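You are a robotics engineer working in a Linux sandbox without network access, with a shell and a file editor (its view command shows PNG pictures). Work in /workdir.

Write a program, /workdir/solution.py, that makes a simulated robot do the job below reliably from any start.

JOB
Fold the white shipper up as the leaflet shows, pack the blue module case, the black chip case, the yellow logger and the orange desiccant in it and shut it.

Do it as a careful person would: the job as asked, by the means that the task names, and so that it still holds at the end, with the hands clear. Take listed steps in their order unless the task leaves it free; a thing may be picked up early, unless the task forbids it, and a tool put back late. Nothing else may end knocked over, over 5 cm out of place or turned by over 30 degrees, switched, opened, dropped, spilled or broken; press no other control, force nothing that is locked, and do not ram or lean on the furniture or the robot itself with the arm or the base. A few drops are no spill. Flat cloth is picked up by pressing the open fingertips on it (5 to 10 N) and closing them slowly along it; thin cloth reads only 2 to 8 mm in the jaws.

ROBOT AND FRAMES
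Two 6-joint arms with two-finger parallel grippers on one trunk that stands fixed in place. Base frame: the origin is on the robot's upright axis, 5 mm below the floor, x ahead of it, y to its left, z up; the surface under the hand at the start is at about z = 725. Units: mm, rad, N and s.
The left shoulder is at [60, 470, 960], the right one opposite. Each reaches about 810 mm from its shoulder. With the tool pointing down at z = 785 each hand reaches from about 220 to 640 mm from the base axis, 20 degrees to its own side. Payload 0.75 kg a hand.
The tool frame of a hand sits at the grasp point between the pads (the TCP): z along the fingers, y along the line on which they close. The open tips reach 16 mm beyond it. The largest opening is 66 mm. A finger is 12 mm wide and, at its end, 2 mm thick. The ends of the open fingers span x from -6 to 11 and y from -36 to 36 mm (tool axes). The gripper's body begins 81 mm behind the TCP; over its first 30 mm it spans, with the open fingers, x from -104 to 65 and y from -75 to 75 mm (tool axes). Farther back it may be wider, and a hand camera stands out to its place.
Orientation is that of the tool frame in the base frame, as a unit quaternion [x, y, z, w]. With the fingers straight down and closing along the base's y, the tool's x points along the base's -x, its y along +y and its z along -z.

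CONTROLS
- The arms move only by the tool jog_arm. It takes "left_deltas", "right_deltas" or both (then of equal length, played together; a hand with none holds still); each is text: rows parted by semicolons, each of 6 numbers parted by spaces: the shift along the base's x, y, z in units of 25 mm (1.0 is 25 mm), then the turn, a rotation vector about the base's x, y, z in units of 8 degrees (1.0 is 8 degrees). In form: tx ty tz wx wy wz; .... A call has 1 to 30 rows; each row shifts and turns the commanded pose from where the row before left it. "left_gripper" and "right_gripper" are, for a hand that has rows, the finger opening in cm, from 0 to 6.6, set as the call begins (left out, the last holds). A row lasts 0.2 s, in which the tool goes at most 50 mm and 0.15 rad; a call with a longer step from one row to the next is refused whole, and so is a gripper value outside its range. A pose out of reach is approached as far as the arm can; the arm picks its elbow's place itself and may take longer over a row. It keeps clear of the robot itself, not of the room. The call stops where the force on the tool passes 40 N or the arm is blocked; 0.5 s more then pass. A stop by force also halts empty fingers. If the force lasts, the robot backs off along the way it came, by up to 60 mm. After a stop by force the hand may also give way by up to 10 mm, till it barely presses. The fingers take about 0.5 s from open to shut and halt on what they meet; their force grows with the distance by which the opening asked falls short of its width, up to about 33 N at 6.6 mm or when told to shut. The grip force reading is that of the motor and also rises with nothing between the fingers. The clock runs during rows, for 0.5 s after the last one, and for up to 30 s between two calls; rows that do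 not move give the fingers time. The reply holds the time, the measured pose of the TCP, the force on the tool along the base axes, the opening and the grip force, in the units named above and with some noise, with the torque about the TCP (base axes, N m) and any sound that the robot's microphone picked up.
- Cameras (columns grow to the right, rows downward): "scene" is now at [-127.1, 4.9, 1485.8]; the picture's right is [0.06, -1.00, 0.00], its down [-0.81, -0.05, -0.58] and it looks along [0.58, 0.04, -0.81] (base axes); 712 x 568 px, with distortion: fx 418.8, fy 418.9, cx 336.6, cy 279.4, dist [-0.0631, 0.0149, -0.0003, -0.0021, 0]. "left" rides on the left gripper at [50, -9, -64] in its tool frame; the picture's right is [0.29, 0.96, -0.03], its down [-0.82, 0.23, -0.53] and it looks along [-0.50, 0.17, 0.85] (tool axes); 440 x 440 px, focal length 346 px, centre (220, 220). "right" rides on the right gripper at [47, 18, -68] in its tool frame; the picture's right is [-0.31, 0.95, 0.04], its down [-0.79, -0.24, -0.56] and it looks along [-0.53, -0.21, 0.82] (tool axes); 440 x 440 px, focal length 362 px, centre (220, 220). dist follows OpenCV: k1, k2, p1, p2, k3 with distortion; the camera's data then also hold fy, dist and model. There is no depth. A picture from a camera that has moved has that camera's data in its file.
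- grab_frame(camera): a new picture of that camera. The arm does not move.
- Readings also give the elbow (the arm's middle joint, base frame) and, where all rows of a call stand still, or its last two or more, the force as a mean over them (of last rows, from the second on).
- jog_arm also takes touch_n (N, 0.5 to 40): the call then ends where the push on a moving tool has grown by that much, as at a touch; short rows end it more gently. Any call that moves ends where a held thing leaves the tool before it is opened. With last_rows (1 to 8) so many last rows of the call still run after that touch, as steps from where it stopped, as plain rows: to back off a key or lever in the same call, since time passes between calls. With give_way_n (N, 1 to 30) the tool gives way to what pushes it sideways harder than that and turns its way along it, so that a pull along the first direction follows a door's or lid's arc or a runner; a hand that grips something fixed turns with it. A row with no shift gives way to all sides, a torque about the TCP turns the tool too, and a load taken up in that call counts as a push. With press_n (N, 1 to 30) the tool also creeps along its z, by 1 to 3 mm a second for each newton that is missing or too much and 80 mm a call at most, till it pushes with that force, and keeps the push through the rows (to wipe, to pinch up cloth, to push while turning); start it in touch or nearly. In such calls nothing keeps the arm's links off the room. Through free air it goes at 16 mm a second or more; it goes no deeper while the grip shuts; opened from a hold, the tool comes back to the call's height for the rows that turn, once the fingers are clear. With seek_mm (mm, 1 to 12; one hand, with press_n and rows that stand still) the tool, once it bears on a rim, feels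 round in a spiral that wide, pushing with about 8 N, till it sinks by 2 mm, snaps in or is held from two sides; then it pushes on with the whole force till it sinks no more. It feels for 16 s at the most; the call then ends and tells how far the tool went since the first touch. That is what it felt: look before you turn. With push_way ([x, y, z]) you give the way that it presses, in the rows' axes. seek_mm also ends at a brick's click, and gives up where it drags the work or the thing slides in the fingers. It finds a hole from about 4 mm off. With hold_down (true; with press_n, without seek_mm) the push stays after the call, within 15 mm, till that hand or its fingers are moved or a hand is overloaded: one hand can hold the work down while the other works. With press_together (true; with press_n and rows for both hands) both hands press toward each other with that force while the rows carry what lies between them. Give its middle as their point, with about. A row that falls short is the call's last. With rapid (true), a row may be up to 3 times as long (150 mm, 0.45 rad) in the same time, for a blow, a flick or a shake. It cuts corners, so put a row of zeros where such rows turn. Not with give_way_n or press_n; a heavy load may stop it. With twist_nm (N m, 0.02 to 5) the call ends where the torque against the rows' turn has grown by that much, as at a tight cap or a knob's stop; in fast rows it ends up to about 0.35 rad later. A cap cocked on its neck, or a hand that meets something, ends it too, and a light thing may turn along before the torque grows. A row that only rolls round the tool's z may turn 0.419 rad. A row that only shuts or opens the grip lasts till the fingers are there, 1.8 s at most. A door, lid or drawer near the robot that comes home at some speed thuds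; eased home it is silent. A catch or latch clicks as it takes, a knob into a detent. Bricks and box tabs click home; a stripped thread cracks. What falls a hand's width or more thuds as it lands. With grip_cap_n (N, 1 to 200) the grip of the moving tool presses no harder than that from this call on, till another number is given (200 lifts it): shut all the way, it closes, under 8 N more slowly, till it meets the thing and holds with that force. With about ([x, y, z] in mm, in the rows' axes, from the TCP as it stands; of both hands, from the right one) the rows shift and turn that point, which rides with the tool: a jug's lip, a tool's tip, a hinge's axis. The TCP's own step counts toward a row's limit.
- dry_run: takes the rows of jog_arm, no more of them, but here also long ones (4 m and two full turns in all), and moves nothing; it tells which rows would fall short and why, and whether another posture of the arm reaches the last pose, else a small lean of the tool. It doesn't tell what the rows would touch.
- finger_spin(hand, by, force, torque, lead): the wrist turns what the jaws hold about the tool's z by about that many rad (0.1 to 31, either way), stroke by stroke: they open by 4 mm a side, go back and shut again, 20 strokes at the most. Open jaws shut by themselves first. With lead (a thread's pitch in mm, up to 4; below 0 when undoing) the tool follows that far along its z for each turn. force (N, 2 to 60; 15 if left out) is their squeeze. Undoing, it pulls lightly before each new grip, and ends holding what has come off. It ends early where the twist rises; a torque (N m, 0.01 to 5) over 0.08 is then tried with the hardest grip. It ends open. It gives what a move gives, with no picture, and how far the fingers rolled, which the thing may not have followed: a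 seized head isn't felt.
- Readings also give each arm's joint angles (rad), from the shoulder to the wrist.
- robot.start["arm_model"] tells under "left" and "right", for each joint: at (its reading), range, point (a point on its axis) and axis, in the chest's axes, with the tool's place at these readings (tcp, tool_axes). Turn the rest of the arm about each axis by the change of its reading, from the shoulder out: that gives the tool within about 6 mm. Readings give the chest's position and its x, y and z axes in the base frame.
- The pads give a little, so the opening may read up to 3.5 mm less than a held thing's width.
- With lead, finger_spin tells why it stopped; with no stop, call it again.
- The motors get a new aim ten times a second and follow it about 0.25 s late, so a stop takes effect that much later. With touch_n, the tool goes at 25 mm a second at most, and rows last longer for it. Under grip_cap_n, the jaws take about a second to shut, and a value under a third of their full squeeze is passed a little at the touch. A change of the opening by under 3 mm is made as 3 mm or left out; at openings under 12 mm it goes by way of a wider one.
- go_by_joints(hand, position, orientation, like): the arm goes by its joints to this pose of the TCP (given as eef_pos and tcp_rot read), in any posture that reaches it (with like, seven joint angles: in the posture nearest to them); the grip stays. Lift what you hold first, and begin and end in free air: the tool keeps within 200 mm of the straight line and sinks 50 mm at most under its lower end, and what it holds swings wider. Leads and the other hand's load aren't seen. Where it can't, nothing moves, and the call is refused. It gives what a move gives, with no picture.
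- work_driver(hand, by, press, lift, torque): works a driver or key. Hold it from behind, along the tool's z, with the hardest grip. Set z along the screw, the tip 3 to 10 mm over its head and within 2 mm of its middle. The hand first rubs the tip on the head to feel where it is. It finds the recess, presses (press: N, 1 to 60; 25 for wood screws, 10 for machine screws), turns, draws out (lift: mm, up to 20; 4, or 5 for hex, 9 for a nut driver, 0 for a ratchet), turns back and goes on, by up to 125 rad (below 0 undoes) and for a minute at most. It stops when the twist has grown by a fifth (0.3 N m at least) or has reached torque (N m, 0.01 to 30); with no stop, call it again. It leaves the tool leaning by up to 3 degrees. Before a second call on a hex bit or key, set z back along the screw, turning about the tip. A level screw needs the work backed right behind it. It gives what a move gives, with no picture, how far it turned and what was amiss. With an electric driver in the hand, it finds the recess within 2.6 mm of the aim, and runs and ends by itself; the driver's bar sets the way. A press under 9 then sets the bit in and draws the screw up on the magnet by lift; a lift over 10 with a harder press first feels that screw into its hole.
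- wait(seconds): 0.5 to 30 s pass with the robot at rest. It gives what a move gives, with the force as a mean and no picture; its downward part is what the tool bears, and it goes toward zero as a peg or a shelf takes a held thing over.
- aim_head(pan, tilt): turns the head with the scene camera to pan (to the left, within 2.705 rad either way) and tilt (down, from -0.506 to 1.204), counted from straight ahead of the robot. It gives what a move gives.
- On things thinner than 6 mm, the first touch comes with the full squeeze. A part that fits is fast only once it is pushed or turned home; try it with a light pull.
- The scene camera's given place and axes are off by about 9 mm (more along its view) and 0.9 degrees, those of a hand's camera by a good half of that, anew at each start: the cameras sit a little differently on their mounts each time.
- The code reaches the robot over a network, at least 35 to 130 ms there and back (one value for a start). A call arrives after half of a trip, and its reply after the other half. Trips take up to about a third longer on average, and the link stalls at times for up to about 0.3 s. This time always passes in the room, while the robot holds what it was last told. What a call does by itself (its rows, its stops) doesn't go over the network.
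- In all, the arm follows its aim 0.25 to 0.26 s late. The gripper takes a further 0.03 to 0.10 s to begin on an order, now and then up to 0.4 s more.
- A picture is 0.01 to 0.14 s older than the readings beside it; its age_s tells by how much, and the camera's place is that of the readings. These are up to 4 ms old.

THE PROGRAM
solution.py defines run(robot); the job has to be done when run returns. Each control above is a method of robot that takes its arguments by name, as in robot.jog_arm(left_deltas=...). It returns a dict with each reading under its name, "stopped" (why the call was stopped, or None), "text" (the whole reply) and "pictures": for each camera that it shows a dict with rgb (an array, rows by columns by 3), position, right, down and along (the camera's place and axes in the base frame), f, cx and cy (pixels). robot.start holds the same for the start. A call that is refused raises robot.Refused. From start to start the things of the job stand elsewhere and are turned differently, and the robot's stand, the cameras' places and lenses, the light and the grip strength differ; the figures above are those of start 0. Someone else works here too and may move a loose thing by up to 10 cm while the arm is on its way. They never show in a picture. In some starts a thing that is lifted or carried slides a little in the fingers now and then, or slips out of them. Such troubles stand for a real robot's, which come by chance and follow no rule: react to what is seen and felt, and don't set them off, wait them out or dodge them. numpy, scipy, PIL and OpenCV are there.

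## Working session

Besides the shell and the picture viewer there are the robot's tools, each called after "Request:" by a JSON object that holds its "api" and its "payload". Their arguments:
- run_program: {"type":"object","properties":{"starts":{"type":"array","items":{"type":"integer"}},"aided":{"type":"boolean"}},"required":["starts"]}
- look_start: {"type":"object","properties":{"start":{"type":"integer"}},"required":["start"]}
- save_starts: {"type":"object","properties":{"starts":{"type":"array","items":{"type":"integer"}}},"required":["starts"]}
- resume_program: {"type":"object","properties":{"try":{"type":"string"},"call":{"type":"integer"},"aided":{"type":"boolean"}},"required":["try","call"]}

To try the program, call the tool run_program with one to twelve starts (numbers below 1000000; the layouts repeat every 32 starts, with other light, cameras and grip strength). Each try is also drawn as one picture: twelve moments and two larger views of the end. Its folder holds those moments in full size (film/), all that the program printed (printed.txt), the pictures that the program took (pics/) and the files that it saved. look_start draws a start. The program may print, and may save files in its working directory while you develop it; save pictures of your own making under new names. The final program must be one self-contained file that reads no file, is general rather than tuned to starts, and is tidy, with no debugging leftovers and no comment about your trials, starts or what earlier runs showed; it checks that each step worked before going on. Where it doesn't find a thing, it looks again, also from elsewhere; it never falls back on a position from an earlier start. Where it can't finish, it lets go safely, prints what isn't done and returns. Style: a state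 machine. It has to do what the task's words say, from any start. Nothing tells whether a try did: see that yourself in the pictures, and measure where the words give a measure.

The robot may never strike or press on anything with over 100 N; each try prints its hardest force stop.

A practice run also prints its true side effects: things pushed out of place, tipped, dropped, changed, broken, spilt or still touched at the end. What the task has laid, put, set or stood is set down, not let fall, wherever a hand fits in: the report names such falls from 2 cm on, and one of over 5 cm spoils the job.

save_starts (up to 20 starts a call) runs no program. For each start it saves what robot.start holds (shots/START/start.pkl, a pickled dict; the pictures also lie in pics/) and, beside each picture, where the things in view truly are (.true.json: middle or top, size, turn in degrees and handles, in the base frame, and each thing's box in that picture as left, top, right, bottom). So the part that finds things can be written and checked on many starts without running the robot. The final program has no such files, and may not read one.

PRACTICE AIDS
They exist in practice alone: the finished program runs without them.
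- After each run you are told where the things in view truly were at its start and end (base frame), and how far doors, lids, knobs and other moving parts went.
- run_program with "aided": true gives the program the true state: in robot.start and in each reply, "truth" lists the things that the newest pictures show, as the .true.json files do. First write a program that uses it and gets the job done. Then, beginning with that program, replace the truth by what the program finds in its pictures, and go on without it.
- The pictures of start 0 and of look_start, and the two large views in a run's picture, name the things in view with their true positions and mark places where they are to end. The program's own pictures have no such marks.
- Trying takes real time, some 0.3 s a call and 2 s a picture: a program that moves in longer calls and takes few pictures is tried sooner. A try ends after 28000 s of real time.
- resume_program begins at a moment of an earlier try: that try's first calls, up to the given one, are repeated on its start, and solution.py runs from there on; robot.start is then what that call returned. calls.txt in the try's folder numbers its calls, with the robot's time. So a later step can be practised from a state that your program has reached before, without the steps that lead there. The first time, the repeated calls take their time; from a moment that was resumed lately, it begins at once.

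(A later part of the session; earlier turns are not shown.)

```bash
cd /workdir && cat src/0*.py src/1_kin.py src/2_model.py
```

```text
"""Folds the white shipper, packs four things into it and shuts it.

Lengths are in mm. Angles of folds and of the hand's lean are in degrees, joint angles in rad.
"""
import itertools
from collections import Counter, namedtuple
from contextlib import suppress
from copy import copy

import cv2
import numpy as np
from scipy.ndimage import map_coordinates
from scipy.optimize import brentq, least_squares
from scipy.spatial.transform import Rotation

rad, deg, norm = np.radians, np.degrees, np.linalg.norm


class Setback(Exception):
    """A step did not go as planned."""


# ---------------------------------------------------------------- geometry

def sin(a):
    return np.sin(rad(a))


def cos(a):
    return np.cos(rad(a))


def unit(v):
    return v / np.maximum(norm(v, axis=-1, keepdims=True), 1e-9)


def turn(vector):
    return Rotation.from_rotvec(vector).as_matrix()


def turn_between(a, b):
    return Rotation.from_matrix(b[:3, :3] @ a[:3, :3].T).as_rotvec()


def ry(a):
    c, s = np.cos(a), np.sin(a)
    return np.array([[c, 0, s], [0, 1, 0], [-s, 0, c]])


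def rz(a):
    c, s = np.cos(a), np.sin(a)
    return np.array([[c, -s, 0], [s, c, 0], [0, 0, 1]])


def pose(axes, place):
    out = np.eye(4)
    out[:3, :3], out[:3, 3] = axes, place
    return out


def shift(x=0, y=0, z=0):
    return pose(np.eye(3), (x, y, z))


def nudge(six):
    return pose(turn(six[3:]), six[:3])


def inv(a):
    return pose(a[:3, :3].T, -a[:3, :3].T @ a[:3, 3])


def apply(a, points):
    return np.asarray(points, float) @ a[:3, :3].T + a[:3, 3]


def between(a, b, t):
    return pose(turn(t * turn_between(a, b)) @ a[:3, :3], a[:3, 3] + t * (b[:3, 3] - a[:3, 3]))


def line(a, b, step, angle=0.11):
    """The poses after a up to b, at most a step and an angle apart."""
    n = int(np.ceil(max(1, norm(b[:3, 3] - a[:3, 3]) / step, norm(turn_between(a, b)) / angle)))
    return [between(a, b, (i + 1) / n) for i in range(n)]


def ramp(a, b, step):
    """The values after a up to b, at most a step apart."""
    n = max(1, int(np.ceil(np.max(np.abs(np.subtract(b, a))) / step)))
    return list(np.linspace(a, b, n + 1)[1:])


def tool(place, lean, toward, heading):
    """A pose of the fingertips: the wrist leans toward an azimuth, the tool's x has a heading."""
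    down = rz(rad(heading)) @ np.diag([1, -1, -1])
    return pose(turn(rad(lean) * np.array([-sin(toward), cos(toward), 0])) @ down, place)


def corners(*spans):
    return np.array(list(itertools.product(*spans)), float)


# ---------------------------------------------------------------- the arms

SIDE = {'left': 1, 'right': -1}
UPPER_ARM, CRANK, FOREARM, HAND = 305.85, 0.1959, 300.0, 215.7
TIP = shift(z=16)
LOW = np.array([-3.054, -1.815, 0.035, -3.054, -1.832, -3.054])
HIGH = np.array([3.054, 1.2217, 3.106, 3.054, 2.199, 3.054])
FINGER = np.vstack([corners([-2, 9], [0, 2], [0]), corners([-26, 17], [4, 23], [-51]),
                    corners([-32, 20], [5, 26], [-80])])
HAND_PARTS = [corners([-38, 16], [-75, 75], [-115, -88]), corners([15, 65], [-28, 28], [-110, -78]),
              corners([-42, 25], [-25, 25], [-236, -100]), corners([-106, -40], [-25, 25], [-165, -110])]
PLATFORM = [corners([120, 176], [y, y + 150], [795, 835]) for y in range(-600, 600, 150)]
Flaws = namedtuple('Flaws', 'root joints seat', defaults=(np.eye(4), np.zeros(6), np.eye(4)))


def shoulder(name):
    return np.array([60.0, 470 * SIDE[name], 960])


def chain(name, q):
    """A point on each joint's axis, the axes and the pose of the fingertips."""
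    s, root = -SIDE[name], shoulder(name)
    swing = rz(s * q[0])
    fore = swing @ ry(q[1] + q[2])
    rolled = fore @ rz(s * q[3])
    axes = rolled @ ry(q[4]) @ rz(s * q[5])
    elbow = root + swing @ ry(q[1] + CRANK)[:, 2] * UPPER_ARM
    wrist = elbow + fore[:, 2] * FOREARM
    return (np.array([root, root, elbow, wrist, wrist, wrist]),
            np.array([[0, 0, s], swing[:, 1], swing[:, 1], s * fore[:, 2], rolled[:, 1], s * axes[:, 2]]),
            pose(axes, wrist + HAND * axes[:, 2]))


def forward(name, q):
    return chain(name, q)[2]


def backward(name, tip):
    """The joint angles for a pose of the fingertips, or None beyond the arm's reach."""
    s, d = -SIDE[name], tip[:3, 3] - HAND * tip[:3, 2] - shoulder(name)
    c = (d @ d - UPPER_ARM ** 2 - FOREARM ** 2) / (2 * UPPER_ARM * FOREARM)
    if abs(c) > 1:
        return None
    bend, swing = np.arccos(c), np.arctan2(d[1], d[0])
    pitch = np.arctan2(norm(d[:2]), d[2]) - np.arctan2(FOREARM * np.sin(bend), UPPER_ARM + FOREARM * c)
    m = (rz(swing) @ ry(pitch + bend)).T @ tip[:3, :3]
    return np.array([s * swing, pitch - CRANK, bend + CRANK, s * np.arctan2(m[1, 2], m[0, 2]),
                     np.arccos(np.clip(m[2, 2], -1, 1)), s * np.arctan2(m[2, 1], -m[2, 0])])


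def weight_torques(points, axes, tip):
    """What the arm's own weight asks of each joint, in N m."""
    root, elbow, wrist = points[1:4]
    masses = [(1, 0.79, root + 0.7 * (elbow - root)), (2, 0.32, elbow + 0.35 * (wrist - elbow)),
              (3, 0.41, elbow + 0.84 * (wrist - elbow)), (4, 0.115, apply(tip, [0, 0, -169])),
              (5, 0.705, apply(tip, [-20, 0, -109]))]
    torques = np.zeros(6)
    for link, mass, centre in masses:
        torques[:link + 1] += (np.cross(centre - points, [0, 0, -9.81e-3 * mass]) * axes).sum(1)[:link + 1]
    return torques


def hand_parts(width):
    """The corners of convex pieces that enclose a hand, the fingers first."""
    return [(FINGER + [0, width / 2, 0]) * [1, s, 1] for s in (1, -1)] + HAND_PARTS


def padded(part, by):
    return (part[:, None] + corners(*[[-by, by]] * 3)).reshape(-1, 3)


def hand_gap(tip, width, points, load=()):
    """About how far a hand, with the boxes that it holds, stays from the nearest of the points."""
    p = apply(inv(tip), points)
    x, y, z = p[:, 0], np.abs(p[:, 1]) - width / 2, p[:, 2]
    fingers = np.max([z, -88 - z, -y, 0.9 * y + 0.41 * z - 1, x + 0.19 * z - 9, 0.35 * z - 0.93 * x - 1], 0)
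    boxes = [np.maximum(part.min(0) - p, p - part.max(0)).max(1) for part in [*HAND_PARTS, *load]]
    return np.min([fingers, *boxes])

# ---------------------------------------------------------------- the shipper
# Its frame lies on the table under the middle of the bottom, with y toward the lid and x away
# from the robot. Where the lid lies to the right the frame is a mirror image and the hands swap.

TABLE, CARD = 722.0, 3.0
Panel = namedtuple('Panel', 'parent hinge out outline')


def make_panels():
    """Each panel's parent, a point of its crease, the azimuth in which it lies and its outline."""
    def whole(half):
        return np.array(half + [(-x, y) for x, y in half[::-1]], float)

    panels = {
        'bottom': Panel(None, (0, 0), 0, whole([(101.5, -86.6), (101.5, 86.5)])),
        'front wall': Panel('bottom', (0, -86.6), -90, whole([(103, -135.6), (103, -86.6)])),
        'wall top': Panel('front wall', (0, -135.6), -90, whole([(99, -142.5), (99, -135.6)])),
        'inner wall': Panel('wall top', (0, -142.5), -90, whole([(96, -190.2), (99, -142.5)])),
        'back wall': Panel('bottom', (0, 86.5), 90, whole([(101, 86.5), (101, 135.7)])),
        'lid': Panel('back wall', (0, 135.7), 90, whole([(97, 135.7), (97, 298.5)])),
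        'flap': Panel('lid', (0, 298.5), 90, whole([(92.2, 298.5), (80.7, 338.9)]))}
    for end, s in (('far', 1), ('near', -1)):
        side = end + ' side'
        for name, parent, hinge, out, outline in (
                ('side', 'bottom', (101.5, 0), 90 - 90 * s,
                 [(101.5, -83.2), (150.4, -83.2), (150.4, 83.2), (101.5, 83.2)]),
                ('front ear', side, (0, -83.2), -90,
                 [(104.7, -83.2), (104.7, -143.7), (138.7, -143.7), (148.5, -124), (148.5, -83.2)]),
                ('back ear', side, (0, 83.2), 90,
                 [(148.5, 83.2), (148.5, 119), (138.5, 138.7), (104.7, 138.7), (104.7, 83.2)]),
                ('wing', 'lid', (97, 0), 90 - 90 * s,
                 [(97, 138), (108.1, 143.9), (120.3, 155.2), (130.3, 170.5), (138, 186.4),
                  (138.2, 275.4), (97, 291.8)]),
                ('tab', 'inner wall', (0, -190.2), -90,
                 [(40, -193.2), (72, -193.2), (73, -190.2), (39, -190.2)])):
            panels[f'{end} {name}'] = Panel(parent, (s * hinge[0], hinge[1]), out,
                                            (np.array(outline) * [s, 1])[::s])
    return panels


PANELS = make_panels()
NAMES = list(PANELS)


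def hanging_on(creases):
    """The panels that move with any of these creases."""
    moving = []
    for name, p in PANELS.items():
        if name in creases or p.parent in moving:
            moving.append(name)
    return moving


def panel_poses(folds):
    """Where each panel is, for the given angles of the creases."""
    poses = {None: np.eye(4)}
    for name, p in PANELS.items():
        poses[name] = poses[p.parent]
        if folds.get(name):
            axes = rz(rad(p.out)) @ ry(-rad(folds[name])) @ rz(-rad(p.out))
            hinge = np.r_[p.hinge, CARD / 2]
            poses[name] = poses[name] @ pose(axes, hinge - axes @ hinge)
    return poses


def within(outline, points):
    """Which points lie in a convex, anticlockwise outline."""
    along = np.roll(outline, -1, 0) - outline
    outward = np.c_[along[:, 1], -along[:, 0]]
    return (points[..., :2] @ outward.T <= (outline * outward).sum(1)).all(-1)


def make_rim(spacing=5):
    """Points along the panels' borders: panel number, place, outward normal, whether it is a cut."""
    rows = []
    for k, p in enumerate(PANELS.values()):
        for a, b in zip(p.outline, np.roll(p.outline, -1, 0)):
            n, t = int(norm(b - a) / spacing), unit(b - a)
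            rows += [(k, np.r_[a + (b - a) * i / n, CARD / 2], (t[1], -t[0], 0)) for i in range(1, n)]
    panel, place, normal = map(np.array, zip(*rows))
    cut = ~np.any([within(p.outline, place + normal) for p in PANELS.values()], 0)
    return panel, place, normal, cut


RIM = make_rim()


def folded(folds, panel, points, weight=1):
    """Points (or, with weight 0, directions) of the flat blank as they lie in the folded one."""
    poses = panel_poses(folds)
    stack = np.array([poses[name] for name in NAMES])[panel]
    return np.einsum('nij,nj->ni', stack[:, :3, :3], points) + weight * stack[:, :3, 3]


def first_card(folds, eye, points):
    """How far beyond each point a ray from the eye first meets card."""
    poses, nearest = panel_poses(folds), np.full(points.shape[:-1], np.inf)
    for name, p in PANELS.items():
        start = apply(inv(poses[name]), eye)
        rays = (points - eye) @ poses[name][:3, :3]
        t = (CARD / 2 - start[2]) / (rays[..., 2] + 1e-9)
        hit = (t > 0) & within(p.outline, start + t[..., None] * rays)
        nearest = np.where(hit, np.minimum(nearest, t), nearest)
    return (nearest - 1) * norm(points - eye, axis=-1)


Edges = namedtuple('Edges', 'place across step breadth panel flat', defaults=(None, None))


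def shipper_edges(folds, eye, focal, only):
    """The borders that show from an eye: steps from card to table, or dark cuts before card."""
    chosen = np.isin(RIM[0], [NAMES.index(name) for name in only])
    panel, flat, normal, cut = (column[chosen] for column in RIM)
    place, normal = folded(folds, panel, flat), folded(folds, panel, normal, 0)
    up = folded(folds, panel, flat * 0 + [0, 0, 1], 0)
    sight = unit(eye - place)
    pixel = norm(eye - place, axis=1) / focal
    facing, tilt = (normal * sight).sum(1), (up * sight).sum(1)
    across = unit(normal * np.abs(tilt)[:, None] - up * (facing * np.sign(tilt))[:, None])
    wide = 2 + 2 * pixel[:, None]
    here, inner, near, outer = first_card(folds, eye, np.array(
        [place, place - wide * across, place + 2 * across, place + (1 + wide) * across]))
    step = np.isinf(near) & np.isinf(outer)
    dark = np.isfinite(near) & np.isfinite(outer) & cut & (facing > 0.3) & (place[:, 2] > 6)
    keep = (here > -3) & np.isfinite(inner) & (step | dark)
    flat[:, 2] += step * np.sign(tilt) * CARD / 2
    breadth = np.where(step, 1, 1.3 + facing * CARD / 2 / pixel)
    return Edges(*(column[keep] for column in (folded(folds, panel, flat), across, step, breadth, panel, flat)))


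def finger_edges(eye):
    """The outline of the open fingertips as the hand's own camera sees it."""
    borders = np.array([[(14, 45.3, -25), (9.05, 34, 0)], [(9.05, 33, 0), (-1, 33, 0)],
                        [(-1, 33, 0), (-7.7, 34.7, -20)]])
    place, across = [], []
    for s in (1, -1):
        for a, b in borders * [1, s, 1]:
            place.append(np.linspace(a, b, 8)[1:-1])
            across.append(s * unit(np.cross(b - a, place[-1] - eye)))
    return Edges(np.vstack(place), np.vstack(across), np.ones(36, bool), np.ones(36))


class Shipper:
    """Where the shipper lies, how far each crease is folded and which ones have to be measured anew."""

    def __init__(self, frame):
        self.frame, self.folds, self.loose = frame, dict.fromkeys(NAMES, 0), set()
        self.sense, self.floor = np.sign(np.linalg.det(frame)), frame[2, 3]

    def expect(self, folds):
        self.folds.update(folds)
        self.loose.update(folds)

    def at(self, place, lean, toward, heading, aside=0):
        """A hand's pose in the base frame, set off along its jaws from the place given."""
        return self.put(tool(place, lean, toward, heading) @ shift(y=aside))

    def put(self, local):
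        return self.frame @ local @ np.diag([1, self.sense, 1, 1])

    def way(self, *vector):
        return self.frame[:3, :3] @ vector

    def square_at(self, x, y):
        return pose(np.diag([1, self.sense, 1]), [x, y * self.sense, self.floor])

    def cloud(self):
        return apply(self.frame, folded(self.folds, *RIM[:2]))


class Crease:
    """Poses of a hand whose jaws lie across a crease on the table; u runs outward from the crease."""

    def __init__(self, box, name, along, lean, heading):
        panel = PANELS[name]
        self.box, self.name, self.out = box, name, rz(rad(panel.out))[:, 0]
        self.axis = np.cross(self.out, [0, 0, 1])
        self.point = np.r_[panel.hinge, 0] + along * np.abs(self.axis)
        self.axes = tool(0, lean, heading, heading)[:3, :3]
        self.length = ((panel.outline - panel.hinge) @ self.out[:2]).max()

    def at(self, u, z, roll=0, outward=0):
        rolled = turn(rad(roll) * self.axis)
        place = self.point + u * self.out + [0, 0, z] + outward * rolled @ self.out
        return self.box.put(pose(rolled @ self.axes, place))

    def place(self, tip):
        local = apply(inv(self.box.frame), tip[:3, 3]) - self.point
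        return local @ self.out, local[2]


def on_lid(y, wall, lid, flap=None):
    """A point on the middle line of the outer face of the lid or, with a third angle, of its flap."""
    poses = panel_poses({'back wall': wall, 'lid': lid, 'flap': flap})
    return apply(poses['lid' if flap is None else 'flap'], [0, y, 0])


def on_inner_wall(wall, roll):
    """The place (u, z) from the front crease of a point on the outer face of the inner wall."""
    poses = panel_poses({'front wall': wall, 'wall top': roll / 2, 'inner wall': roll / 2})
    _, y, z = apply(poses['inner wall'], [0, -178.5, 0])
    return -86.6 - y, z
cat: 'src/0*.py': No such file or directory
```

```bash
cd /workdir && cat src/4_motion.py src/5_plan.py
```

```text
# ---------------------------------------------------------------- moving

SAG = np.array([0, 2.5, 3, 0, 20, 0]) * 1e-3
PLAY = np.array([3.5, 16, 4, 4, 4, 4]) * 1e-3
STIFFNESS = np.array([100, 265, 227, 30, 70, 10.4])
OPEN, FULL_GRIP = 66, 200
Move = namedtuple('Move', 'arm path grip push', defaults=(None, None))


def camera_pose(picture):
    axes = Rotation.from_matrix(np.c_[picture['right'], picture['down'], picture['along']])
    return pose(axes.as_matrix(), picture['position'])


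def lowest(tip):
    return apply(tip, np.vstack([corners([0, 9], [-34, 34], [0])] + HAND_PARTS))[:, 2].min()


class Arm:
    """An arm that is told true poses of its fingertips, and makes up for offsets, sag and friction."""

    def __init__(self, rig, name, reply):
        self.rig, self.name = rig, name
        self.flaws, self.drift = Flaws(), np.zeros(6)
        self.read(reply)
        self.restart()
        self.mount = inv(self.reading @ TIP) @ camera_pose(reply['pictures'][name])

    def read(self, reply):
        get = lambda key: reply[f'{self.name}_{key}']
        self.q, self.width = np.delete(get('joint angles'), 2), get('gripper_width')
        self.reading = pose(Rotation.from_quat(get('tcp_rot')).as_matrix(), get('eef_pos'))

    def restart(self):
        self.command, self.target, self.push = self.reading, self.q, np.zeros(3)

    def tip_at(self, q):
        return self.flaws.root @ forward(self.name, q + self.flaws.joints)

    @property
    def tip(self):
        return self.tip_at(self.q)

    @property
    def aim(self):
        return self.tip_at(self.target)

    def joints(self, tip, beyond=0.02):
        q = backward(self.name, inv(self.flaws.root) @ tip)
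        if q is None or np.any(np.abs(q - self.flaws.joints - (LOW + HIGH) / 2) > (HIGH - LOW) / 2 + beyond):
            raise Setback(f'the {self.name} hand does not reach that far')
        return q - self.flaws.joints

    def ease(self, *tips):
        """How well the arm takes these poses: 1 with room to spare, below 0 not at all."""
        margins = [1]
        for tip in tips:
            try:
                q = self.joints(tip, np.inf)
            except Setback:
                return -9
            hand = np.vstack([apply(t, np.vstack(HAND_PARTS)) for t in (tip, forward(self.name, q))])
            margins += [(q[2] - 0.45) / 0.35, (q[4] - 0.1) / 0.2, *(HIGH - q) / 0.12, *(q - LOW) / 0.12,
                        np.maximum(hand[:, 0] - 197, hand[:, 2] - 870).min() / 10]
        return min(margins)

    def parts(self, slack):
        """The corners of convex pieces that enclose the arm, the fingers first."""
        joints = apply(self.flaws.root, chain(self.name, self.q + self.flaws.joints)[0])
        return ([padded(apply(self.tip, part), slack) for part in hand_parts(self.width)]
                + [padded(joints[k:k + 2], 35 + slack) for k in (1, 2)])

    def rows(self, path, push):
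        """The rows of jog_arm for a path along which the push grows or fades to the one given."""
        joints = np.array([self.target] + [self.joints(tip) for tip in path])
        pushes = np.linspace(self.push, self.push if push is None else push, len(joints))
        rows = []
        for k, (q, force) in enumerate(zip(joints, pushes)):
            before = max(k - 1, 0)
            for change in (joints[before + 1:before + 4] - joints[before])[::-1]:
                self.drift = np.where(np.abs(change) > 0.002, np.sign(change), self.drift)
            points, axes, tip = chain(self.name, q)
            lead = (PLAY * self.drift - SAG * weight_torques(points, axes, tip)
                    + np.cross(axes, tip[:3, 3] - points) @ force / 1000 / STIFFNESS)
            asked = (q + lead).clip(LOW + 0.004, HIGH - 0.004)
            command = forward(self.name, np.maximum(asked, [-9, -9, 0.35, -9, 0.05, -9])) @ inv(TIP)
            rows.append(np.r_[(command[:3, 3] - self.command[:3, 3]) / 25,
                              deg(turn_between(self.command, command)) / 8])
            self.command = command
        self.target, self.push = joints[-1], pushes[-1]
        return [' '.join(f'{value:.5f}' for value in row) for row in rows]

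    def through(self, *tips, step=25):
        return sum((line(a, b, step) for a, b in zip((self.aim,) + tips, tips)), [])

    def swing(self, origin, goal):
        """A path by the joints, raised where it would sink below the line between its ends."""
        start, end = self.joints(origin), self.joints(goal)
        floors = lowest(origin), lowest(goal)

        def at(t):
            tip = self.tip_at(start + t * (end - start))
            return shift(z=max(0, np.interp(t, (0, 1), floors) - lowest(tip))) @ tip

        times = np.linspace(0, 1, 31)
        tips = [at(t) for t in times]
        rows = np.cumsum([0] + [max(norm(b[:3, 3] - a[:3, 3]) / 36, norm(turn_between(a, b)) / 0.115, 0.01)
                                for a, b in zip(tips, tips[1:])])
        return [at(t) for t in np.interp(ramp(0, max(rows[-1] - 0.4, 0), 1), rows, times)] + [goal]

    def play(self, path, grip=None, push=None, cap=None):
        self.rig.play(Move(self, path, grip, push), cap=cap)

    def go(self, *tips, step=25, **how):
        self.play(self.through(*tips, step=step), **how)

    def route(self, goal, load=()):
        """A path that rises, swings over and sinks, high enough to clear what stands on the table."""
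        for height in range(0, 260, 20):
            ends = [shift(z=max(0, TABLE + height - lowest(tip))) @ tip for tip in (self.aim, goal)]
            path = self.swing(*ends)
            gaps = [hand_gap(tip, self.width, self.rig.obstacles, load) for tip in [self.aim, goal] + path]
            if min(gaps[2:]) >= min(20, *gaps[:2]) - 1:
                break
        return line(self.aim, ends[0], 25) + path + line(ends[1], goal, 25)

    def travel(self, goal, load=(), **how):
        self.play(self.route(goal, load) + [goal], **how)

    def land(self, goal, **how):
        """Goes straight to a pose, and gently over the last centimetre."""
        near = between(goal, self.aim, min(1, 10 / max(norm(goal[:3, 3] - self.aim[:3, 3]), 1)))
        self.play(self.through(near, step=15) + line(near, goal, 3), **how)

    def stay(self, rows=1, **how):
        self.play([self.aim] * rows, **how)

    def rise(self, height, **how):
        if self.push.any():
            self.stay(push=np.zeros(3))
        self.go(shift(z=height) @ self.aim, **how)

    def view(self, slack=1):
        picture = self.rig.picture(self.name)
        self.q = backward(self.name, camera_pose(picture) @ inv(self.mount))
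        return View(picture, self.tip @ self.mount @ self.flaws.seat, self.parts(slack)[:2])


class Rig:
    """Both arms and the scene camera."""

    def __init__(self, robot):
        self.robot, self.head, self.clicks, self.obstacles = robot, np.eye(4), 0, np.zeros((1, 3))
        self.arms = {name: Arm(self, name, robot.start) for name in SIDE}

    def call(self, control, **arguments):
        try:
            reply = getattr(self.robot, control)(**arguments)
        except self.robot.Refused as refusal:
            raise Setback(str(refusal)) from refusal
        for arm in self.arms.values():
            arm.read(reply)
        lines = reply['text'].splitlines()
        self.clicks += sum(text.count('click') for text in lines if text.startswith('heard'))
        trouble = reply['stopped'] or next((text for text in lines if 'out of reach' in text), None)
        if trouble:
            raise Setback(trouble)

    def play(self, *moves, cap=None):
        """Plays one move for each hand given, together."""
        changes = [norm(move.push - move.arm.push) for move in moves if move.push is not None]
        count = max([len(move.path) for move in moves] + [int(change / 6) + 1 for change in changes])
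        rows = {move.arm.name: move.arm.rows(move.path + move.path[-1:] * (count - len(move.path)), move.push)
                for move in moves}
        settings = {f'{move.arm.name}_gripper': float(np.clip(move.grip, 0, OPEN)) / 10
                    for move in moves if move.grip is not None}
        if cap:
            settings['grip_cap_n'] = cap
        for first in range(0, count + 1, 30):
            self.call('jog_arm', **settings,
                      **{f'{name}_deltas': '; '.join(text[first:first + 30]) for name, text in rows.items()})

    def wait(self, seconds):
        self.call('wait', seconds=seconds)

    def picture(self, camera):
        return self.robot.grab_frame(camera=camera)['pictures'][camera]

    def scene(self):
        picture = self.picture('scene')
        parts = [part for arm in self.arms.values() for part in arm.parts(5)]
        return View(picture, camera_pose(picture) @ self.head, parts + PLATFORM)

    def rest(self, *arms, place=(350, 340, 900)):
        """Takes hands to their own sides."""
        moves = []
        for arm in arms or self.arms.values():
            goal = tool(np.multiply(place, [1, SIDE[arm.name], 1]), 0, 0, 150 * SIDE[arm.name])
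            if arm.push.any():
                arm.rise(80)
            if not np.allclose(arm.aim, goal, atol=0.1):
                moves.append(Move(arm, arm.route(goal), OPEN))
        if moves:
            self.play(*moves, cap=FULL_GRIP)

    def park(self, *arms):
        self.rest(*arms, place=(330, 520, 990))

    def let_go(self):
        """After a setback: loosens the grips, lifts the hands clear and parks them."""
        for arm in self.arms.values():
            arm.restart()
        for arm in sorted(self.arms.values(), key=lambda arm: -lowest(arm.tip)):
            steps = [lambda: arm.stay(grip=arm.width + 14 * (arm.width > 1)),
                     lambda: arm.rise(max(0, TABLE + 130 - lowest(arm.tip)), step=12),
                     lambda: self.call('go_by_joints', hand=arm.name, position=list(arm.reading[:3, 3]),
                                       orientation=list(Rotation.from_matrix(arm.reading[:3, :3]).as_quat()),
                                       like=list(np.insert(backward(arm.name, arm.reading @ TIP), 2, 0)))]
            for step in steps:
                command = arm.reading
                with suppress(Setback):
                    step()
                arm.restart()
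            arm.command = command
        self.park()


# ---------------------------------------------------------------- planning

def viewpoints(arm, frame, count):
    """Poses from which a hand's camera sees the blank, with the wrist set as variously as may be."""
    chance, options = np.random.default_rng(0), []
    for _ in range(1500):
        target = apply(frame, chance.uniform([-60, -100, 0], [60, 220, 0]))
        way = target - shoulder(arm.name)
        swing, lean, roll, distance = chance.uniform([-0.9, -0.3, -2.0, 230], [0.9, 0.8, 2.0, 360])
        axes = rz(np.arctan2(way[1], way[0]) + swing) @ ry(np.pi - lean) @ rz(roll)
        sight = axes @ arm.mount[:3, :3] @ unit(np.array([0, -0.2, 1]))
        tip = pose(axes, target - distance * sight - axes @ arm.mount[:3, 3])
        hand = apply(tip, np.vstack(HAND_PARTS))
        if (sight[2] < -0.6 and lowest(tip) > TABLE + 80 and 200 < hand[:, 0].min() and hand[:, 0].max() < 620
                and arm.ease(tip) == 1):
            options.append(arm.joints(tip))
    if len(options) < count:
        raise Setback('the hands cannot look at the blank')
    chosen = options[:1]
    while len(chosen) < count:
        chosen.append(max(options, key=lambda q: norm(np.array(chosen) - q, axis=1).min()))
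    return [forward(arm.name, q) for q in sorted(chosen, key=lambda q: q[3] + q[5])]


def easiest(options):
    """Of (ease, choice) pairs in order of preference, the first choice that is about as easy as any."""
    options = list(options)
    most = max(ease for ease, _ in options)
    if most < -0.3:
        raise Setback('no hand reaches it')
    return next(choice for ease, choice in options if ease >= min(most - 0.05, 0.6))


def pinch_poses(crease):
    return [crease.at(-12, z, roll, 30) for z, roll in ((75, 0), (3.5, -2), (3.5, 18), (3.5, 35))]


def item_pose(place, yaw):
    return pose(rz(rad(yaw)), place)


def item_cloud(item):
    spans = [np.linspace(-size / 2, size / 2, 7) for size in item.size]
    return apply(item_pose(item.place, item.yaw), corners(*spans, [ITEM_HEIGHT]))


def over(grasp):
    """The pose before a grasp from which the hand's camera sees the whole item."""
    return grasp @ shift(25, 0, -125)


def plan_transfer(arms, item, goals, obstacles):
    """The arm and its poses for taking an item across its width and setting it down at one of the goals."""
    def best(arm, places, grip, approach):
        poses = [place @ pose(rz(half), 0) @ grip for place in places for half in (0, np.pi)]
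        scores = [arm.ease(tip, approach(tip)) for tip in poses]
        scores = [ease if ease < -0.5 else min(ease, 0.7 + hand_gap(tip, item.size[1] + 8, obstacles) / 10)
                  - 0.03 * norm(turn_between(arm.aim, tip)) for ease, tip in zip(scores, poses)]
        return max(scores), poses[np.argmax(scores)]

    turns = [pose(rz(rad(a)), 0) for a in (range(0, 180, 30) if item.name == ORANGE else [item.yaw])]
    options = []
    for arm, lean, roll in itertools.product(arms, range(-20, 41, 10), (0, -7, 7, -14, 14)):
        height = 4 + 6 * cos(lean) + 5.5 * sin(abs(lean)) + item.size[1] / 2 * sin(abs(roll))
        grip = tool([0, 0, height], lean, 0, 0) @ nudge([0, 0, 0, rad(roll), 0, 0]) @ shift(-3.5, 0, 6)
        ease, pick = best(arm, [shift(*item.place) @ t for t in turns], grip, over)
        cost = abs(lean) / 80 + abs(roll) / 25
        if ease - cost > max([-1.2] + [option[0] for option in options]):
            other, drop = best(arm, goals, grip, lambda tip: shift(z=70) @ tip)
            if min(ease, other) > -0.3:
                options.append((min(ease, other) - cost, arm, pick, drop))
    if not options:
        raise Setback(f'no hand reaches the {item.name}')
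    return max(options, key=lambda option: option[0])[1:]
```

```bash
cd /workdir && cat src/6_skills.py
```

```text
# ---------------------------------------------------------------- skills

ENDS = {'far': 1, 'near': -1}
DWELL = 10


def down(force):
    return np.array([0, 0, -float(force)])


class Skills:
    """What the hands can do with the shipper and the items. `front` and `back` are the hands at its two ends."""

    def __init__(self, robot):
        self.rig = Rig(robot)
        self.box = self.front = self.back = None
        self.items = {}

    def azimuth(self, arm):
        return 90 if arm is self.back else -90

    def look(self):
        """Measures where the shipper lies and how far the creases that were worked on are folded."""
        box, view = self.box, self.rig.scene()
        loose = [name for name in NAMES if name in box.loose]
        steady = [name for name in NAMES if name not in hanging_on(loose)]
        results = []
        for span in (None, (140, 140)):
            frame, folds = search_shipper(view, box.frame, box.folds, span, around(42, 6), steady), dict(box.folds)
            for k, name in enumerate(loose):
                known = [panel for panel in hanging_on([name]) if panel not in hanging_on(loose[k + 1:])]
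                folds[name] = find_fold(view, frame, folds, name, known)
            frame, folds = fit_shipper(view, frame, folds, loose)
            found, shown = view.support(inv(view.camera) @ frame, folds)
            results.append((found / max(shown, 50), frame, folds))
            if results[-1][0] > 0.8:
                break
        share, frame, folds = max(results, key=lambda result: result[0])
        if share < 0.55:
            raise Setback('the shipper does not look as it should')
        moved = norm(frame[:3, 3] - box.frame[:3, 3])
        box.frame, box.folds, box.loose = frame, folds, set()
        self.rig.obstacles = box.cloud()
        if moved > 20:
            raise Setback('the shipper has moved')
        return share

    def hover(self, arm, where, grip):
        """Goes to a pose over the shipper, and makes sure that this still lies there."""
        arm.travel(where(), grip=grip, cap=FULL_GRIP)
        self.look()

    def hold(self, arm, y, lean=40, force=20):
        """Pins the shipper to the table with the shut fingers."""
        def at(z):
            return self.box.at([0, y, CARD + 9 * sin(lean) + z], lean, self.azimuth(arm), self.azimuth(arm))

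        self.hover(arm, lambda: at(85), 0)
        arm.land(at(0))
        arm.stay(4, push=down(force))
        self.look()

    def hold_ridge(self):
        """Presses the top of the front wall down from outside, which also pins the shipper."""
        self.hover(self.front, lambda: self.box.at([0, -72, 95], 64, -90, 180), 0)
        self.front.land(self.box.at([0, -72, 53], 64, -90, 180))
        self.front.stay(4, push=down(20))

    def pinch(self, arm, crease, inset):
        """Starts a fold: one fingertip presses inside the crease, the other squeezes the edge and rolls it up."""
        length = crease.length
        self.hover(arm, lambda: crease.at(-inset, 75, -2, OPEN / 2), OPEN)
        arm.land(crease.at(-inset, 3, -2, OPEN / 2))
        arm.stay(4, push=down(20))
        self.box.expect({crease.name: 21})
        arm.play([crease.at(-inset, 3.5, -2, width / 2) for width in np.linspace(OPEN - 2, length + inset, 3)],
                 grip=length + inset - 6, cap=24)
        u, inset = crease.place(arm.tip)[0] - arm.width / 2, arm.width - length
        arm.play([crease.at(u, 3.5, roll, (inset * cos(roll) + np.sqrt(length ** 2 - (inset * sin(roll)) ** 2)) / 2)
                  for roll in ramp(-2.5, 35, 2.5)], grip=arm.width - 7, cap=12)
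        arm.stay(push=down(6))
        arm.play([shift(z=2) @ arm.aim], push=down(0), grip=arm.width + 5)
        arm.go(crease.at(u, 30, 20, OPEN / 2))
        arm.go(crease.at(u, 80, 0, OPEN / 2), grip=OPEN, cap=FULL_GRIP)

    def start_fold(self, arm, crease, inset):
        """Pinches a panel until its edge stands clear of the table."""
        for attempt in range(4):
            if self.box.folds[crease.name] > 12:
                return
            if attempt < 3:
                self.pinch(arm, crease, inset + (0, -3, 3)[attempt])
                self.rig.rest(arm)
                self.look()
        raise Setback(f'the {crease.name} does not come up')

    def bend(self, arm, crease, most, dwell=DWELL):
        """Pushes a panel over to an angle with the outer fingertip, and lets the crease take a set."""
        radius, start = 0.78 * crease.length, self.box.folds[crease.name]

        def at(u, z):
            return crease.at(u, z + 4, 0, -26)

        def arc(angle):
            return at(radius * cos(angle) + 1.5 * sin(angle), 1.5 + radius * sin(angle) - 1.5 * cos(angle))

        u, z = crease.length * cos(start), max(7, radius * sin(start) - 6)
        arm.travel(at(u + 11, 76), grip=52)
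        arm.land(at(u + 11, z))
        self.box.expect({crease.name: max(start, 0.6 * most)})
        arm.play(line(arm.aim, at(u + 3 - 6 * cos(start), z), 4) + [arc(angle) for angle in ramp(start, most, 5)])
        asked = most
        for _ in range(6):
            u, z = crease.place(arm.tip)
            short = most - deg(np.arctan2(z - 5.5, u + 26)) - 2.4
            if short < 2:
                break
            arm.play([arc(angle) for angle in np.linspace(asked, asked + min(12, short), 3)])
            asked += min(12, short)
        self.rig.wait(dwell)
        arm.play([arc(angle) for angle in ramp(asked, self.box.folds[crease.name] - 16, 7)])
        arm.rise(45)

    def swing_ear(self, arm, name, most, lean):
        """Pushes an ear round its upright crease, low down, with the outer fingertip."""
        signs, azimuth = [ENDS[name.split()[0]], np.sign(self.azimuth(arm)), 1], self.azimuth(arm)

        def arc(angle, gap=3):
            place = [74.5 - 42 * sin(angle) + gap * cos(angle), 83.2 + 42 * cos(angle) + (gap + 3) * sin(angle), 17]
            return self.box.at(np.multiply(place, signs), lean, azimuth, azimuth)

        start = np.clip(self.box.folds[name], 0, 60)
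        arm.travel(shift(z=62) @ arc(start, 28), grip=54)
        arm.land(arc(start, 28))
        side = PANELS[name].parent
        self.box.expect({side: self.box.folds[side], name: 0.59 * most})
        arm.play(line(arm.aim, arc(start), 6) + [arc(angle) for angle in ramp(start, most, 7.5)])
        self.rig.wait(DWELL)
        arm.play([arc(angle, 6) for angle in ramp(most, 68, 12)])
        arm.rise(62)

    def drag(self, arm, crease, goal):
        """Takes a raised side by its faces and slides the shipper to a place."""
        box, length = self.box, crease.length
        start = min(box.folds[crease.name], 80)
        reach, depth = length * cos(start), min(length * sin(start) - 3, 20)
        path = [(length * cos(a) - depth / np.tan(rad(a)) / 2, 1 + length * sin(a) - depth)
                for a in [start] + ramp(start, max(78, box.folds[crease.name]), 6)]
        first = (reach / 2, path[0][1])
        self.hover(arm, lambda: crease.at(reach / 2, 80), max(reach + 16, 34))
        arm.land(crease.at(*first))
        box.expect({crease.name: max(42, box.folds[crease.name])})
        arm.play([crease.at(*place) for place in [first] * 2 + path], grip=0, cap=25)
        held = inv(box.frame) @ arm.aim
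        frames, box.frame = line(box.frame, goal, 8, 0.03), goal
        arm.play([frame @ held for frame in frames])
        arm.stay(2, grip=OPEN)
        arm.rise(55, cap=FULL_GRIP)
        self.rig.obstacles = box.cloud()

    def find_items(self, names):
        """Finds the items from the head and, failing that, from the hands. Gives the head's view."""
        def search(view):
            for name in names:
                self.items[name] = self.items[name] or find_item(view, name, self.box.floor, (480, 0), (290, 700), 2)
            return all(self.items.values())

        self.rig.park()
        self.items, scene = dict.fromkeys(names), self.rig.scene()
        lookouts = itertools.product(self.rig.arms.values(), [(360, 170), (300, 330), (470, 330), (470, 520), None])
        view = scene
        while not search(view):
            arm, place = next(lookouts, (None, None))
            if arm is None:
                raise Setback('not found: ' + ', '.join(name for name in names if not self.items[name]))
            if place:
                self.rig.rest(arm, place=(*place, 1000))
            else:
                self.rig.park(arm)
            view = arm.view()
        return scene

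    def transfer(self, name, goals):
        """Looks at an item closely, takes it and sets it down at one of the goals."""
        item, arms = self.items[name], list(self.rig.arms.values())
        obstacles = np.vstack([self.box.cloud()] + [item_cloud(other) for other in self.items.values()
                                                    if other.name != name])
        self.rig.obstacles = obstacles
        arm, pick, drop = plan_transfer(arms, item, goals, obstacles)
        for _ in range(3):
            arm.travel(over(pick), grip=OPEN)
            item = find_item(arm.view(), name, item.place[2], item.place[:2], (140, 140), 0.6)
            if item is None:
                raise Setback(f'the {name} is no longer there')
            before, (_, pick, drop) = pick, plan_transfer([arm], item, goals, obstacles)
            if norm(pick[:3, 3] - before[:3, 3]) < 14 and norm(turn_between(before, pick)) < 0.4:
                break
        length, width = item.size
        arm.go(pick @ shift(z=-45), grip=width + 16)
        arm.land(pick)
        arm.stay(3, grip=0, cap=12)
        if abs(arm.width + 1.5 - width) > 8:
            raise Setback(f'the {name} is not in the jaws')
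        load = [corners([-length / 2, length / 2 + 7], [-width / 2, width / 2], [-14, 8])]
        arm.rise(36, step=12)
        arm.travel(shift(z=72 if drop[2, 3] > pick[2, 3] + 1 else 36) @ drop, load)
        arm.land(shift(z=-1) @ drop)
        arm.stay(2, grip=arm.width + 9)
        arm.go(arm.aim @ shift(z=-25), step=6)
        arm.rise(50, cap=FULL_GRIP)
        return arm
```

```bash
cd /workdir && cat src/7_job.py
```

```text
# ---------------------------------------------------------------- the job

SIDES = [end + ' side' for end in ENDS]
LOCKED = {'front wall': 90, 'wall top': 90, 'inner wall': 90, 'far front ear': 90, 'near front ear': 90,
          'far side': 90, 'near side': 90}


class Job(Skills):
    """The states. Each one does what is still missing of its step, and raises Setback if that fails."""

    def __init__(self, robot):
        super().__init__(robot)
        self.place, self.packed = None, []

    def survey(self):
        """Finds the blank, and learns from its outline where the hands and the cameras truly are."""
        rig, sights, fingers = self.rig, [], {}
        rig.call('aim_head', pan=0, tilt=0.93)
        rig.park()
        scene = rig.scene()
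        frame = find_blank(scene)
        if frame is None:
            raise Setback('the blank is not in view')
        for name, arm in rig.arms.items():
            for tip in viewpoints(arm, frame, 12):
                arm.travel(tip)
                view = arm.view(slack=5)
                sights.append(Sight(name, arm.q, view, find_camera(view, frame)))
            rig.park(arm)
            fingers[name] = find_fingers([sight.view for sight in sights if sight.name == name], arm.mount)
        mounts = {name: arm.mount for name, arm in rig.arms.items()}
        sights = [sight for sight in sights if sight.camera is not None]
        flaws, head, frame, agreeing = calibrate(scene, sights, mounts, fingers, frame)
        if agreeing < 17:
            raise Setback('the pictures of the blank do not agree')
        for name, arm in rig.arms.items():
            arm.flaws = flaws[name]
        rig.head, self.box = head, Shipper(frame)
        self.back, self.front = list(rig.arms.values())[::int(self.box.sense)]
        self.place = easiest((self.ease_at(place), place) for place in
                             (self.box.square_at(x, y) for x in range(408, 441, 4) for y in (-57, -47, -67)))

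    def ease_at(self, place):
        """How well the hands take the tightest poses of the folding with the shipper at a place."""
        box = Shipper(place)
        return min(self.front.ease(Crease(box, 'near side', -20, 37, -90).at(57, 11, 0, -26),
                                   Crease(box, 'far side', -20, 37, -90).at(57, 11, 0, -26),
                                   box.at([0, 162, 9], 40, -90, -90)),
                   self.back.ease(Crease(box, 'near wing', 235, 30, 90).at(50, 11, 0, -26),
                                  box.at([-46, -95, 58], 60, 100, 190), box.at([0, 25, 9], 40, 90, 90)))

    def clear(self):
        """Moves the items out of the way of the shipper and the hands."""
        frames = [self.box.frame] + line(self.box.frame, self.place, 20, 0.08)
        zones = [(frame, (162, -205, 350)) for frame in frames] + [(self.place, (180, -220, 378))]

        def in_the_way(points):
            places = [(apply(inv(frame), points), limits) for frame, limits in zones]
            return any(np.any((abs(p[:, 0]) < x) & (low < p[:, 1]) & (p[:, 1] < high)) for p, (x, low, high) in places)

        for _ in range(8):
            scene = self.find_items([name for name in ITEMS if name not in self.packed])
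            name = next((name for name, item in self.items.items() if in_the_way(item_cloud(item))), None)
            if name is None:
                return
            side = np.sign(self.items[name].place[1] - self.box.frame[1, 3])
            spots = [spot for spot in corners(range(330, 571, 30), side * np.arange(340, 551, 30), [self.box.floor])
                     if not in_the_way(spot + corners([-70, 70], [-70, 70], [0])) and is_bare(scene, spot, 62)]
            if not spots:
                raise Setback(f'there is no room for the {name}')
            spot = min(spots, key=lambda spot: norm(spot[:2] - [420, 420 * side]))
            self.transfer(name, [item_pose(spot, yaw) for yaw in (0, -30, 30)])
        raise Setback('the items keep getting in the way')

    def side_grip(self, ends, goal):
        """The hand, and its place on one of the sides, for raising that side and taking it to a goal."""
        def options():
            for along, lean, arm, end in itertools.product((55, 30, 0, -30, -55), (10, 0, 20, -10, 30),
                                                           (self.front, self.back), ends):
                azimuth = self.azimuth(arm)
                crease = Crease(self.box, end, along * np.sign(azimuth), lean, azimuth)
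                held = inv(self.box.frame) @ crease.at(8, 32)
                poses = [between(self.box.frame, goal, t) @ held for t in (0, 0.5, 1)]
                poses += pinch_poses(crease) if self.box.folds[end] < 12 else [crease.at(20, 80), crease.at(20, 5)]
                yield arm.ease(*poses), (arm, crease)
        return easiest(options())

    def square(self):
        """Slides the shipper to where both hands reach all of it."""
        for _ in range(5):
            self.rig.rest()
            self.look()
            frame = self.box.frame
            if norm(frame[:3, 3] - self.place[:3, 3]) < 7 and norm(turn_between(frame, self.place)) < 0.035:
                return
            for share in (1, 0.5, 0.25):
                with suppress(Setback):
                    goal = between(frame, self.place, share)
                    arm, crease = self.side_grip(sorted(SIDES, key=lambda side: -self.box.folds[side]), goal)
                    break
            else:
                raise Setback('no hand reaches the shipper')
            self.start_fold(arm, crease, 10)
            self.drag(arm, crease, goal)
        raise Setback('the shipper does not come to lie square')

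    def set_folds(self, arm, aims, fold):
        """Folds each crease past its aim, and farther if it springs back by too much."""
        most = {name: aim / 0.6 for name, aim in aims.items()}
        for attempt in range(4):
            short = [name for name, aim in aims.items() if self.box.folds[name] < aim - 4 - attempt]
            if not short:
                return
            for name in short * (attempt < 3):
                most[name] += min(12, (aims[name] - self.box.folds[name]) / 0.6) * (attempt > 0)
                fold(name, most[name])
            self.rig.rest(arm)
            self.look()
        raise Setback(' and '.join(short) + ' will not stay folded')

    def side_crease(self, name):
        return Crease(self.box, name, -20, 37, -90)

    def sides(self):
        for name in SIDES:
            if self.box.folds[name] <= 12:
                self.start_fold(*self.side_grip([name], self.box.frame), 10)
        self.hold(self.back, 25)

        def fold(name, most):
            self.bend(self.front, self.side_crease(name), most)
            self.box.expect({ear: min(0, 135 - most) for ear in hanging_on([name])[1:]})
        self.set_folds(self.front, dict.fromkeys(SIDES, 89), fold)

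    def ears(self):
        if not self.back.push.any():
            self.hold(self.back, 25)
        self.set_folds(self.front, {end + ' front ear': 81 for end in ENDS},
                       lambda name, most: self.swing_ear(self.front, name, most, 33))
        self.rig.rest()
        self.hold(self.front, -25, lean=22, force=16)
        self.set_folds(self.back, {end + ' back ear': 91 for end in ENDS},
                       lambda name, most: self.swing_ear(self.back, name, most, 42))
        self.rig.rest()

    def front_wall(self):
        """Raises the front wall against the ears and gives its top a first roll."""
        arm, box = self.front, self.box
        crease = Crease(box, 'front wall', 0, 0, 180)

        def at(u, z):
            return crease.at(u, z, -25, -15)

        if box.folds['front wall'] < 12:
            self.start_fold(arm, Crease(box, 'inner wall', 0, 0, 180), 13)
        self.hold(self.back, 35)
        for name in SIDES:
            if box.folds[name] < 86:
                self.bend(arm, self.side_crease(name), 93, dwell=2)
        u, z = on_inner_wall(box.folds['front wall'], box.folds['wall top'] + box.folds['inner wall'])
        arm.travel(at(max(u + 24, 114 - z), z + 50), grip=30)
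        arm.land(at(112, 5))
        box.expect({'front wall': 52, 'wall top': 18, 'inner wall': 32})
        sweep = [(wall, 12 + wall / 4) for wall in range(0, 91, 5)] + [(90, roll) for roll in range(35, 101, 5)]
        arm.play(line(arm.aim, at(94, 5), 4) + [at(*on_inner_wall(*angles)) for angles in sweep])
        self.rig.wait(8)
        arm.play([at(*on_inner_wall(*angles)) for angles in ramp((90, 100), (45, 50), 7)])
        arm.rise(50)
        self.rig.rest(arm)
        self.look()
        if box.folds['front wall'] < 35:
            raise Setback('the front wall does not come up')

    def lock(self):
        """Rolls the inner wall over the ears, and squeezes and presses it until its tabs click home."""
        arm, box = self.front, self.box
        crease = Crease(box, 'front wall', 48, -14, 180)

        def inner(*places):
            return [crease.at(u, z, 0, 23) for u, z in places]

        def ridge(y, z):
            return box.at([-46, y, z], 60, 100, 190)

        if not self.back.push.any():
            self.hold(self.back, 35)
        arm.travel(crease.at(50, 125, 0, 23), grip=44)
        box.expect(LOCKED)
        arm.go(*inner((50, 72)))
        arm.go(*inner((30, 70), (10, 76), (-8, 74), (-25, 66)), step=5)
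        arm.go(*inner((-29, 52), (-28, 40), (-22, 28)), step=3, push=down(12))
        arm.go(crease.at(-11, 24), grip=25, step=8, push=down(10))
        arm.go(crease.at(-6, 22), grip=12, step=8, push=down(6))
        self.back.rise(80)
        self.back.go(ridge(-10, 110), ridge(-95, 80), ridge(-95, 66))
        arm.go(crease.at(-3.5, 22), grip=0, step=8, push=down(15))
        self.back.go(ridge(-95, 58), step=2)
        self.back.play([ridge(-92, 55)] * 3, push=down(28))
        for roll in (12, 0, 12, 0, 14, 0):
            width = (10 + 28 * sin(roll - 5)) / cos(roll)
            arm.go(crease.at(-8.5, 50 - (28 + 10 * sin(roll)) / cos(roll), roll, width / 2), push=down(18))
            if roll and self.rig.clicks >= 2:
                break
        self.rig.wait(8)
        arm.stay(push=down(0))
        arm.stay(2, grip=40)
        arm.rise(70)
        self.rig.rest(arm)
        self.rig.rest()
        self.look()
        if self.rig.clicks < 2:
            raise Setback('the tabs did not click home')

    def lid_crease(self, name):
        """Where the back hand best pinches a wing or the flap."""
        if name == 'flap':
            options = [Crease(self.box, name, along, lean, 180) for along in (0, 30, 60) for lean in (0, -10, 10)]
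        else:
            options = [Crease(self.box, name, along, lean, 90) for along in (228, 205, 255) for lean in (0, -8, 8, -16)]
        return easiest((self.back.ease(*pinch_poses(crease)), crease) for crease in options)

    def wings(self):
        aims = {'far wing': 87, 'near wing': 87, 'flap': 65}
        for name in aims:
            self.start_fold(self.back, self.lid_crease(name), 16)
        self.hold(self.front, 162)
        creases = {name: Crease(self.box, name, *((0, 0, 180) if name == 'flap' else (235, 30, 90))) for name in aims}
        self.set_folds(self.back, aims, lambda name, most: self.bend(self.back, creases[name], most))
        self.rig.rest()

    def fork(self, wall, lid, lean, y=278):
        """The open back hand with its lower fingertip on the outside of the lid."""
        return self.box.at(on_lid(y, wall, lid), lean, 90, 180, -OPEN / 2)

    def raise_lid(self):
        """Gets a fingertip under the lid and stands the back wall up. Gives the poses on the way."""
        wall, lid = self.box.folds['back wall'], self.box.folds['lid']
        start = (max(5, wall + 0.77 * lid - 5), 1, np.interp(wall, (5, 30), (55, 60)))
        way = [self.fork(*start, 370), self.fork(*start)]
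        self.back.travel(shift(z=70) @ way[0], grip=OPEN)
        self.back.land(way[0])
        middle = (max(40, start[0]), 10, 60)
        way = line(*way, 15) + [self.fork(*a) for a in ramp(start, middle, 3) + ramp(middle, (90, 15, 43), 2.5)]
        self.box.expect({'back wall': 35, 'lid': 2})
        self.back.play(way)
        return [self.fork(*start, 370)] + way

    def back_wall(self):
        arm, box = self.back, self.box

        def flap(angle, y=328):
            poses = panel_poses({'back wall': 0.8 * angle, 'lid': 0.2 * angle, 'flap': box.folds['flap']})
            return box.put(poses['flap'] @ pose([[-1, 0, 0], [0, 0, -1], [0, -1, 0]], [0, y, CARD / 2]))

        self.hold_ridge()
        self.look()
        if box.folds['back wall'] + box.folds['lid'] < 8:
            arm.travel(flap(0, 390), grip=30)
            arm.land(flap(0))
            arm.stay(grip=0, cap=12)
            box.expect({'back wall': 6, 'lid': 6})
            arm.play([flap(angle) for angle in range(0, 58, 3)])
            self.rig.wait(4)
            arm.play([flap(angle) for angle in range(55, 29, -5)])
            arm.stay(grip=50)
            arm.go(flap(30, 380), cap=FULL_GRIP)
            self.rig.park(arm)
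            self.look()
        self.raise_lid()
        self.rig.wait(4)
        arm.play([self.fork(*a) for a in ramp((90, 15, 43), (40, 10, 60), 3) + ramp((40, 10, 60), (20, 1, 58), 3)])
        arm.go(self.fork(20, 1, 58, 380))
        self.rig.obstacles = box.cloud()
        self.rig.park()
        self.look()
        if box.folds['back wall'] < 18:
            raise Setback('the back wall does not come up')
        self.place = box.square_at(392, 0)

    def slots(self):
        """Two rows along the shipper, with each far place filled by the hand on its own side."""
        row = np.sign(self.items[BLUE].place[1]) * self.box.sense
        far = 1 if self.items[BLACK].place[1] * self.items[BLUE].place[1] < 0 else -1
        return {BLUE: (30, 33 * row), ORANGE: (-58, 29 * row), BLACK: (46 * far, -29 * row), YELLOW: (-38 * far, -33 * row)}

    def pack(self):
        self.find_items(ITEMS)
        for name, slot in self.slots().items():
            place = apply(self.box.frame, [*slot, CARD])
            yaw = deg(np.arctan2(self.box.frame[1, 0], self.box.frame[0, 0]))
            arm = self.transfer(name, [item_pose(place, yaw)])
            self.items[name] = self.items[name]._replace(place=place, yaw=yaw)
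            self.rig.park(arm)
            self.packed.append(name)
            self.look()

    def shut(self):
        """Brings the lid down, tucks the flap in against the other hand and presses the lid home."""
        box, front, back = self.box, self.front, self.back

        def straddle(lid, y=88.5, z=None):
            behind = np.array([0, y, z or 38 - 0.6 * (lid - 64)])
            above = on_lid(brentq(lambda s: norm(on_lid(s, 90, lid) - behind) - OPEN, 140, 230), 90, lid)
            lean = deg(np.arctan2(above[2] - behind[2], behind[1] - above[1]))
            return box.at((above + behind) / 2, lean, 90, 180)

        def tuck(lid, flap):
            return box.at(on_lid(323.5, 90, lid, flap) - [0, 1, 0], 24, -90, 180, -25)

        self.hold_ridge()
        self.look()
        self.raise_lid()
        back.play([self.fork(*a) for a in ramp((90, 15, 43), (90, 50, 35), 3) + ramp((90, 50, 35), (90, 64, 35), 2)])
        back.go(self.fork(90, 64, 35, 200), self.fork(90, 64, 26, 195), straddle(64, 88, 66), straddle(64, 106, 58),
                straddle(64, 106), straddle(64), step=6)
        front.stay(2, push=down(0))
        front.go(*[box.at([0, y, z], 64, -90, 180) for y, z in ((-74, 59), (-125, 64))])
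        front.go(box.at([0, -115, 110], 24, -90, 180, -25), tuck(64, 45), grip=50)
        box.expect({'back wall': 89, 'lid': 92})
        box.folds.update({'flap': 86, 'far wing': 90, 'near wing': 90})
        self.rig.play(Move(front, [tuck(64, flap) for flap in range(50, 116, 5)], push=box.way(0, 7, -2)),
                      Move(back, [back.aim], push=box.way(0, -7, 0)))
        self.rig.play(Move(front, [tuck(lid, 180 - lid) for lid in range(65, 82, 2)]),
                      Move(back, [straddle(lid) for lid in range(65, 82, 2)]))
        self.rig.play(Move(front, [front.aim], push=down(0)),
                      Move(back, [straddle(lid) for lid in range(82, 93, 2)], push=down(8)))
        front.go(*[shift(*box.way(0, y, z)) @ front.aim for y, z in ((-20, 15), (-90, 30))])
        self.rig.wait(15)
        back.stay(4, push=down(0))
        back.go(shift(*box.way(0, 20, 60)) @ back.aim, step=4)
        self.rig.obstacles = box.cloud()
        self.rig.park()
        self.rig.wait(5)
        self.look()


STATES = {'survey': 'the blank is not found', 'clear': None, 'square': None,
          'sides': 'the sides are not folded', 'ears': 'the ears are not folded',
          'front_wall': 'the front wall is not raised', 'lock': 'the front wall is not locked',
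          'wings': 'the wings and the flap are not folded', 'back_wall': 'the back wall is not raised',
          'pack': 'not all the items are packed', 'shut': 'the shipper is not shut'}
```

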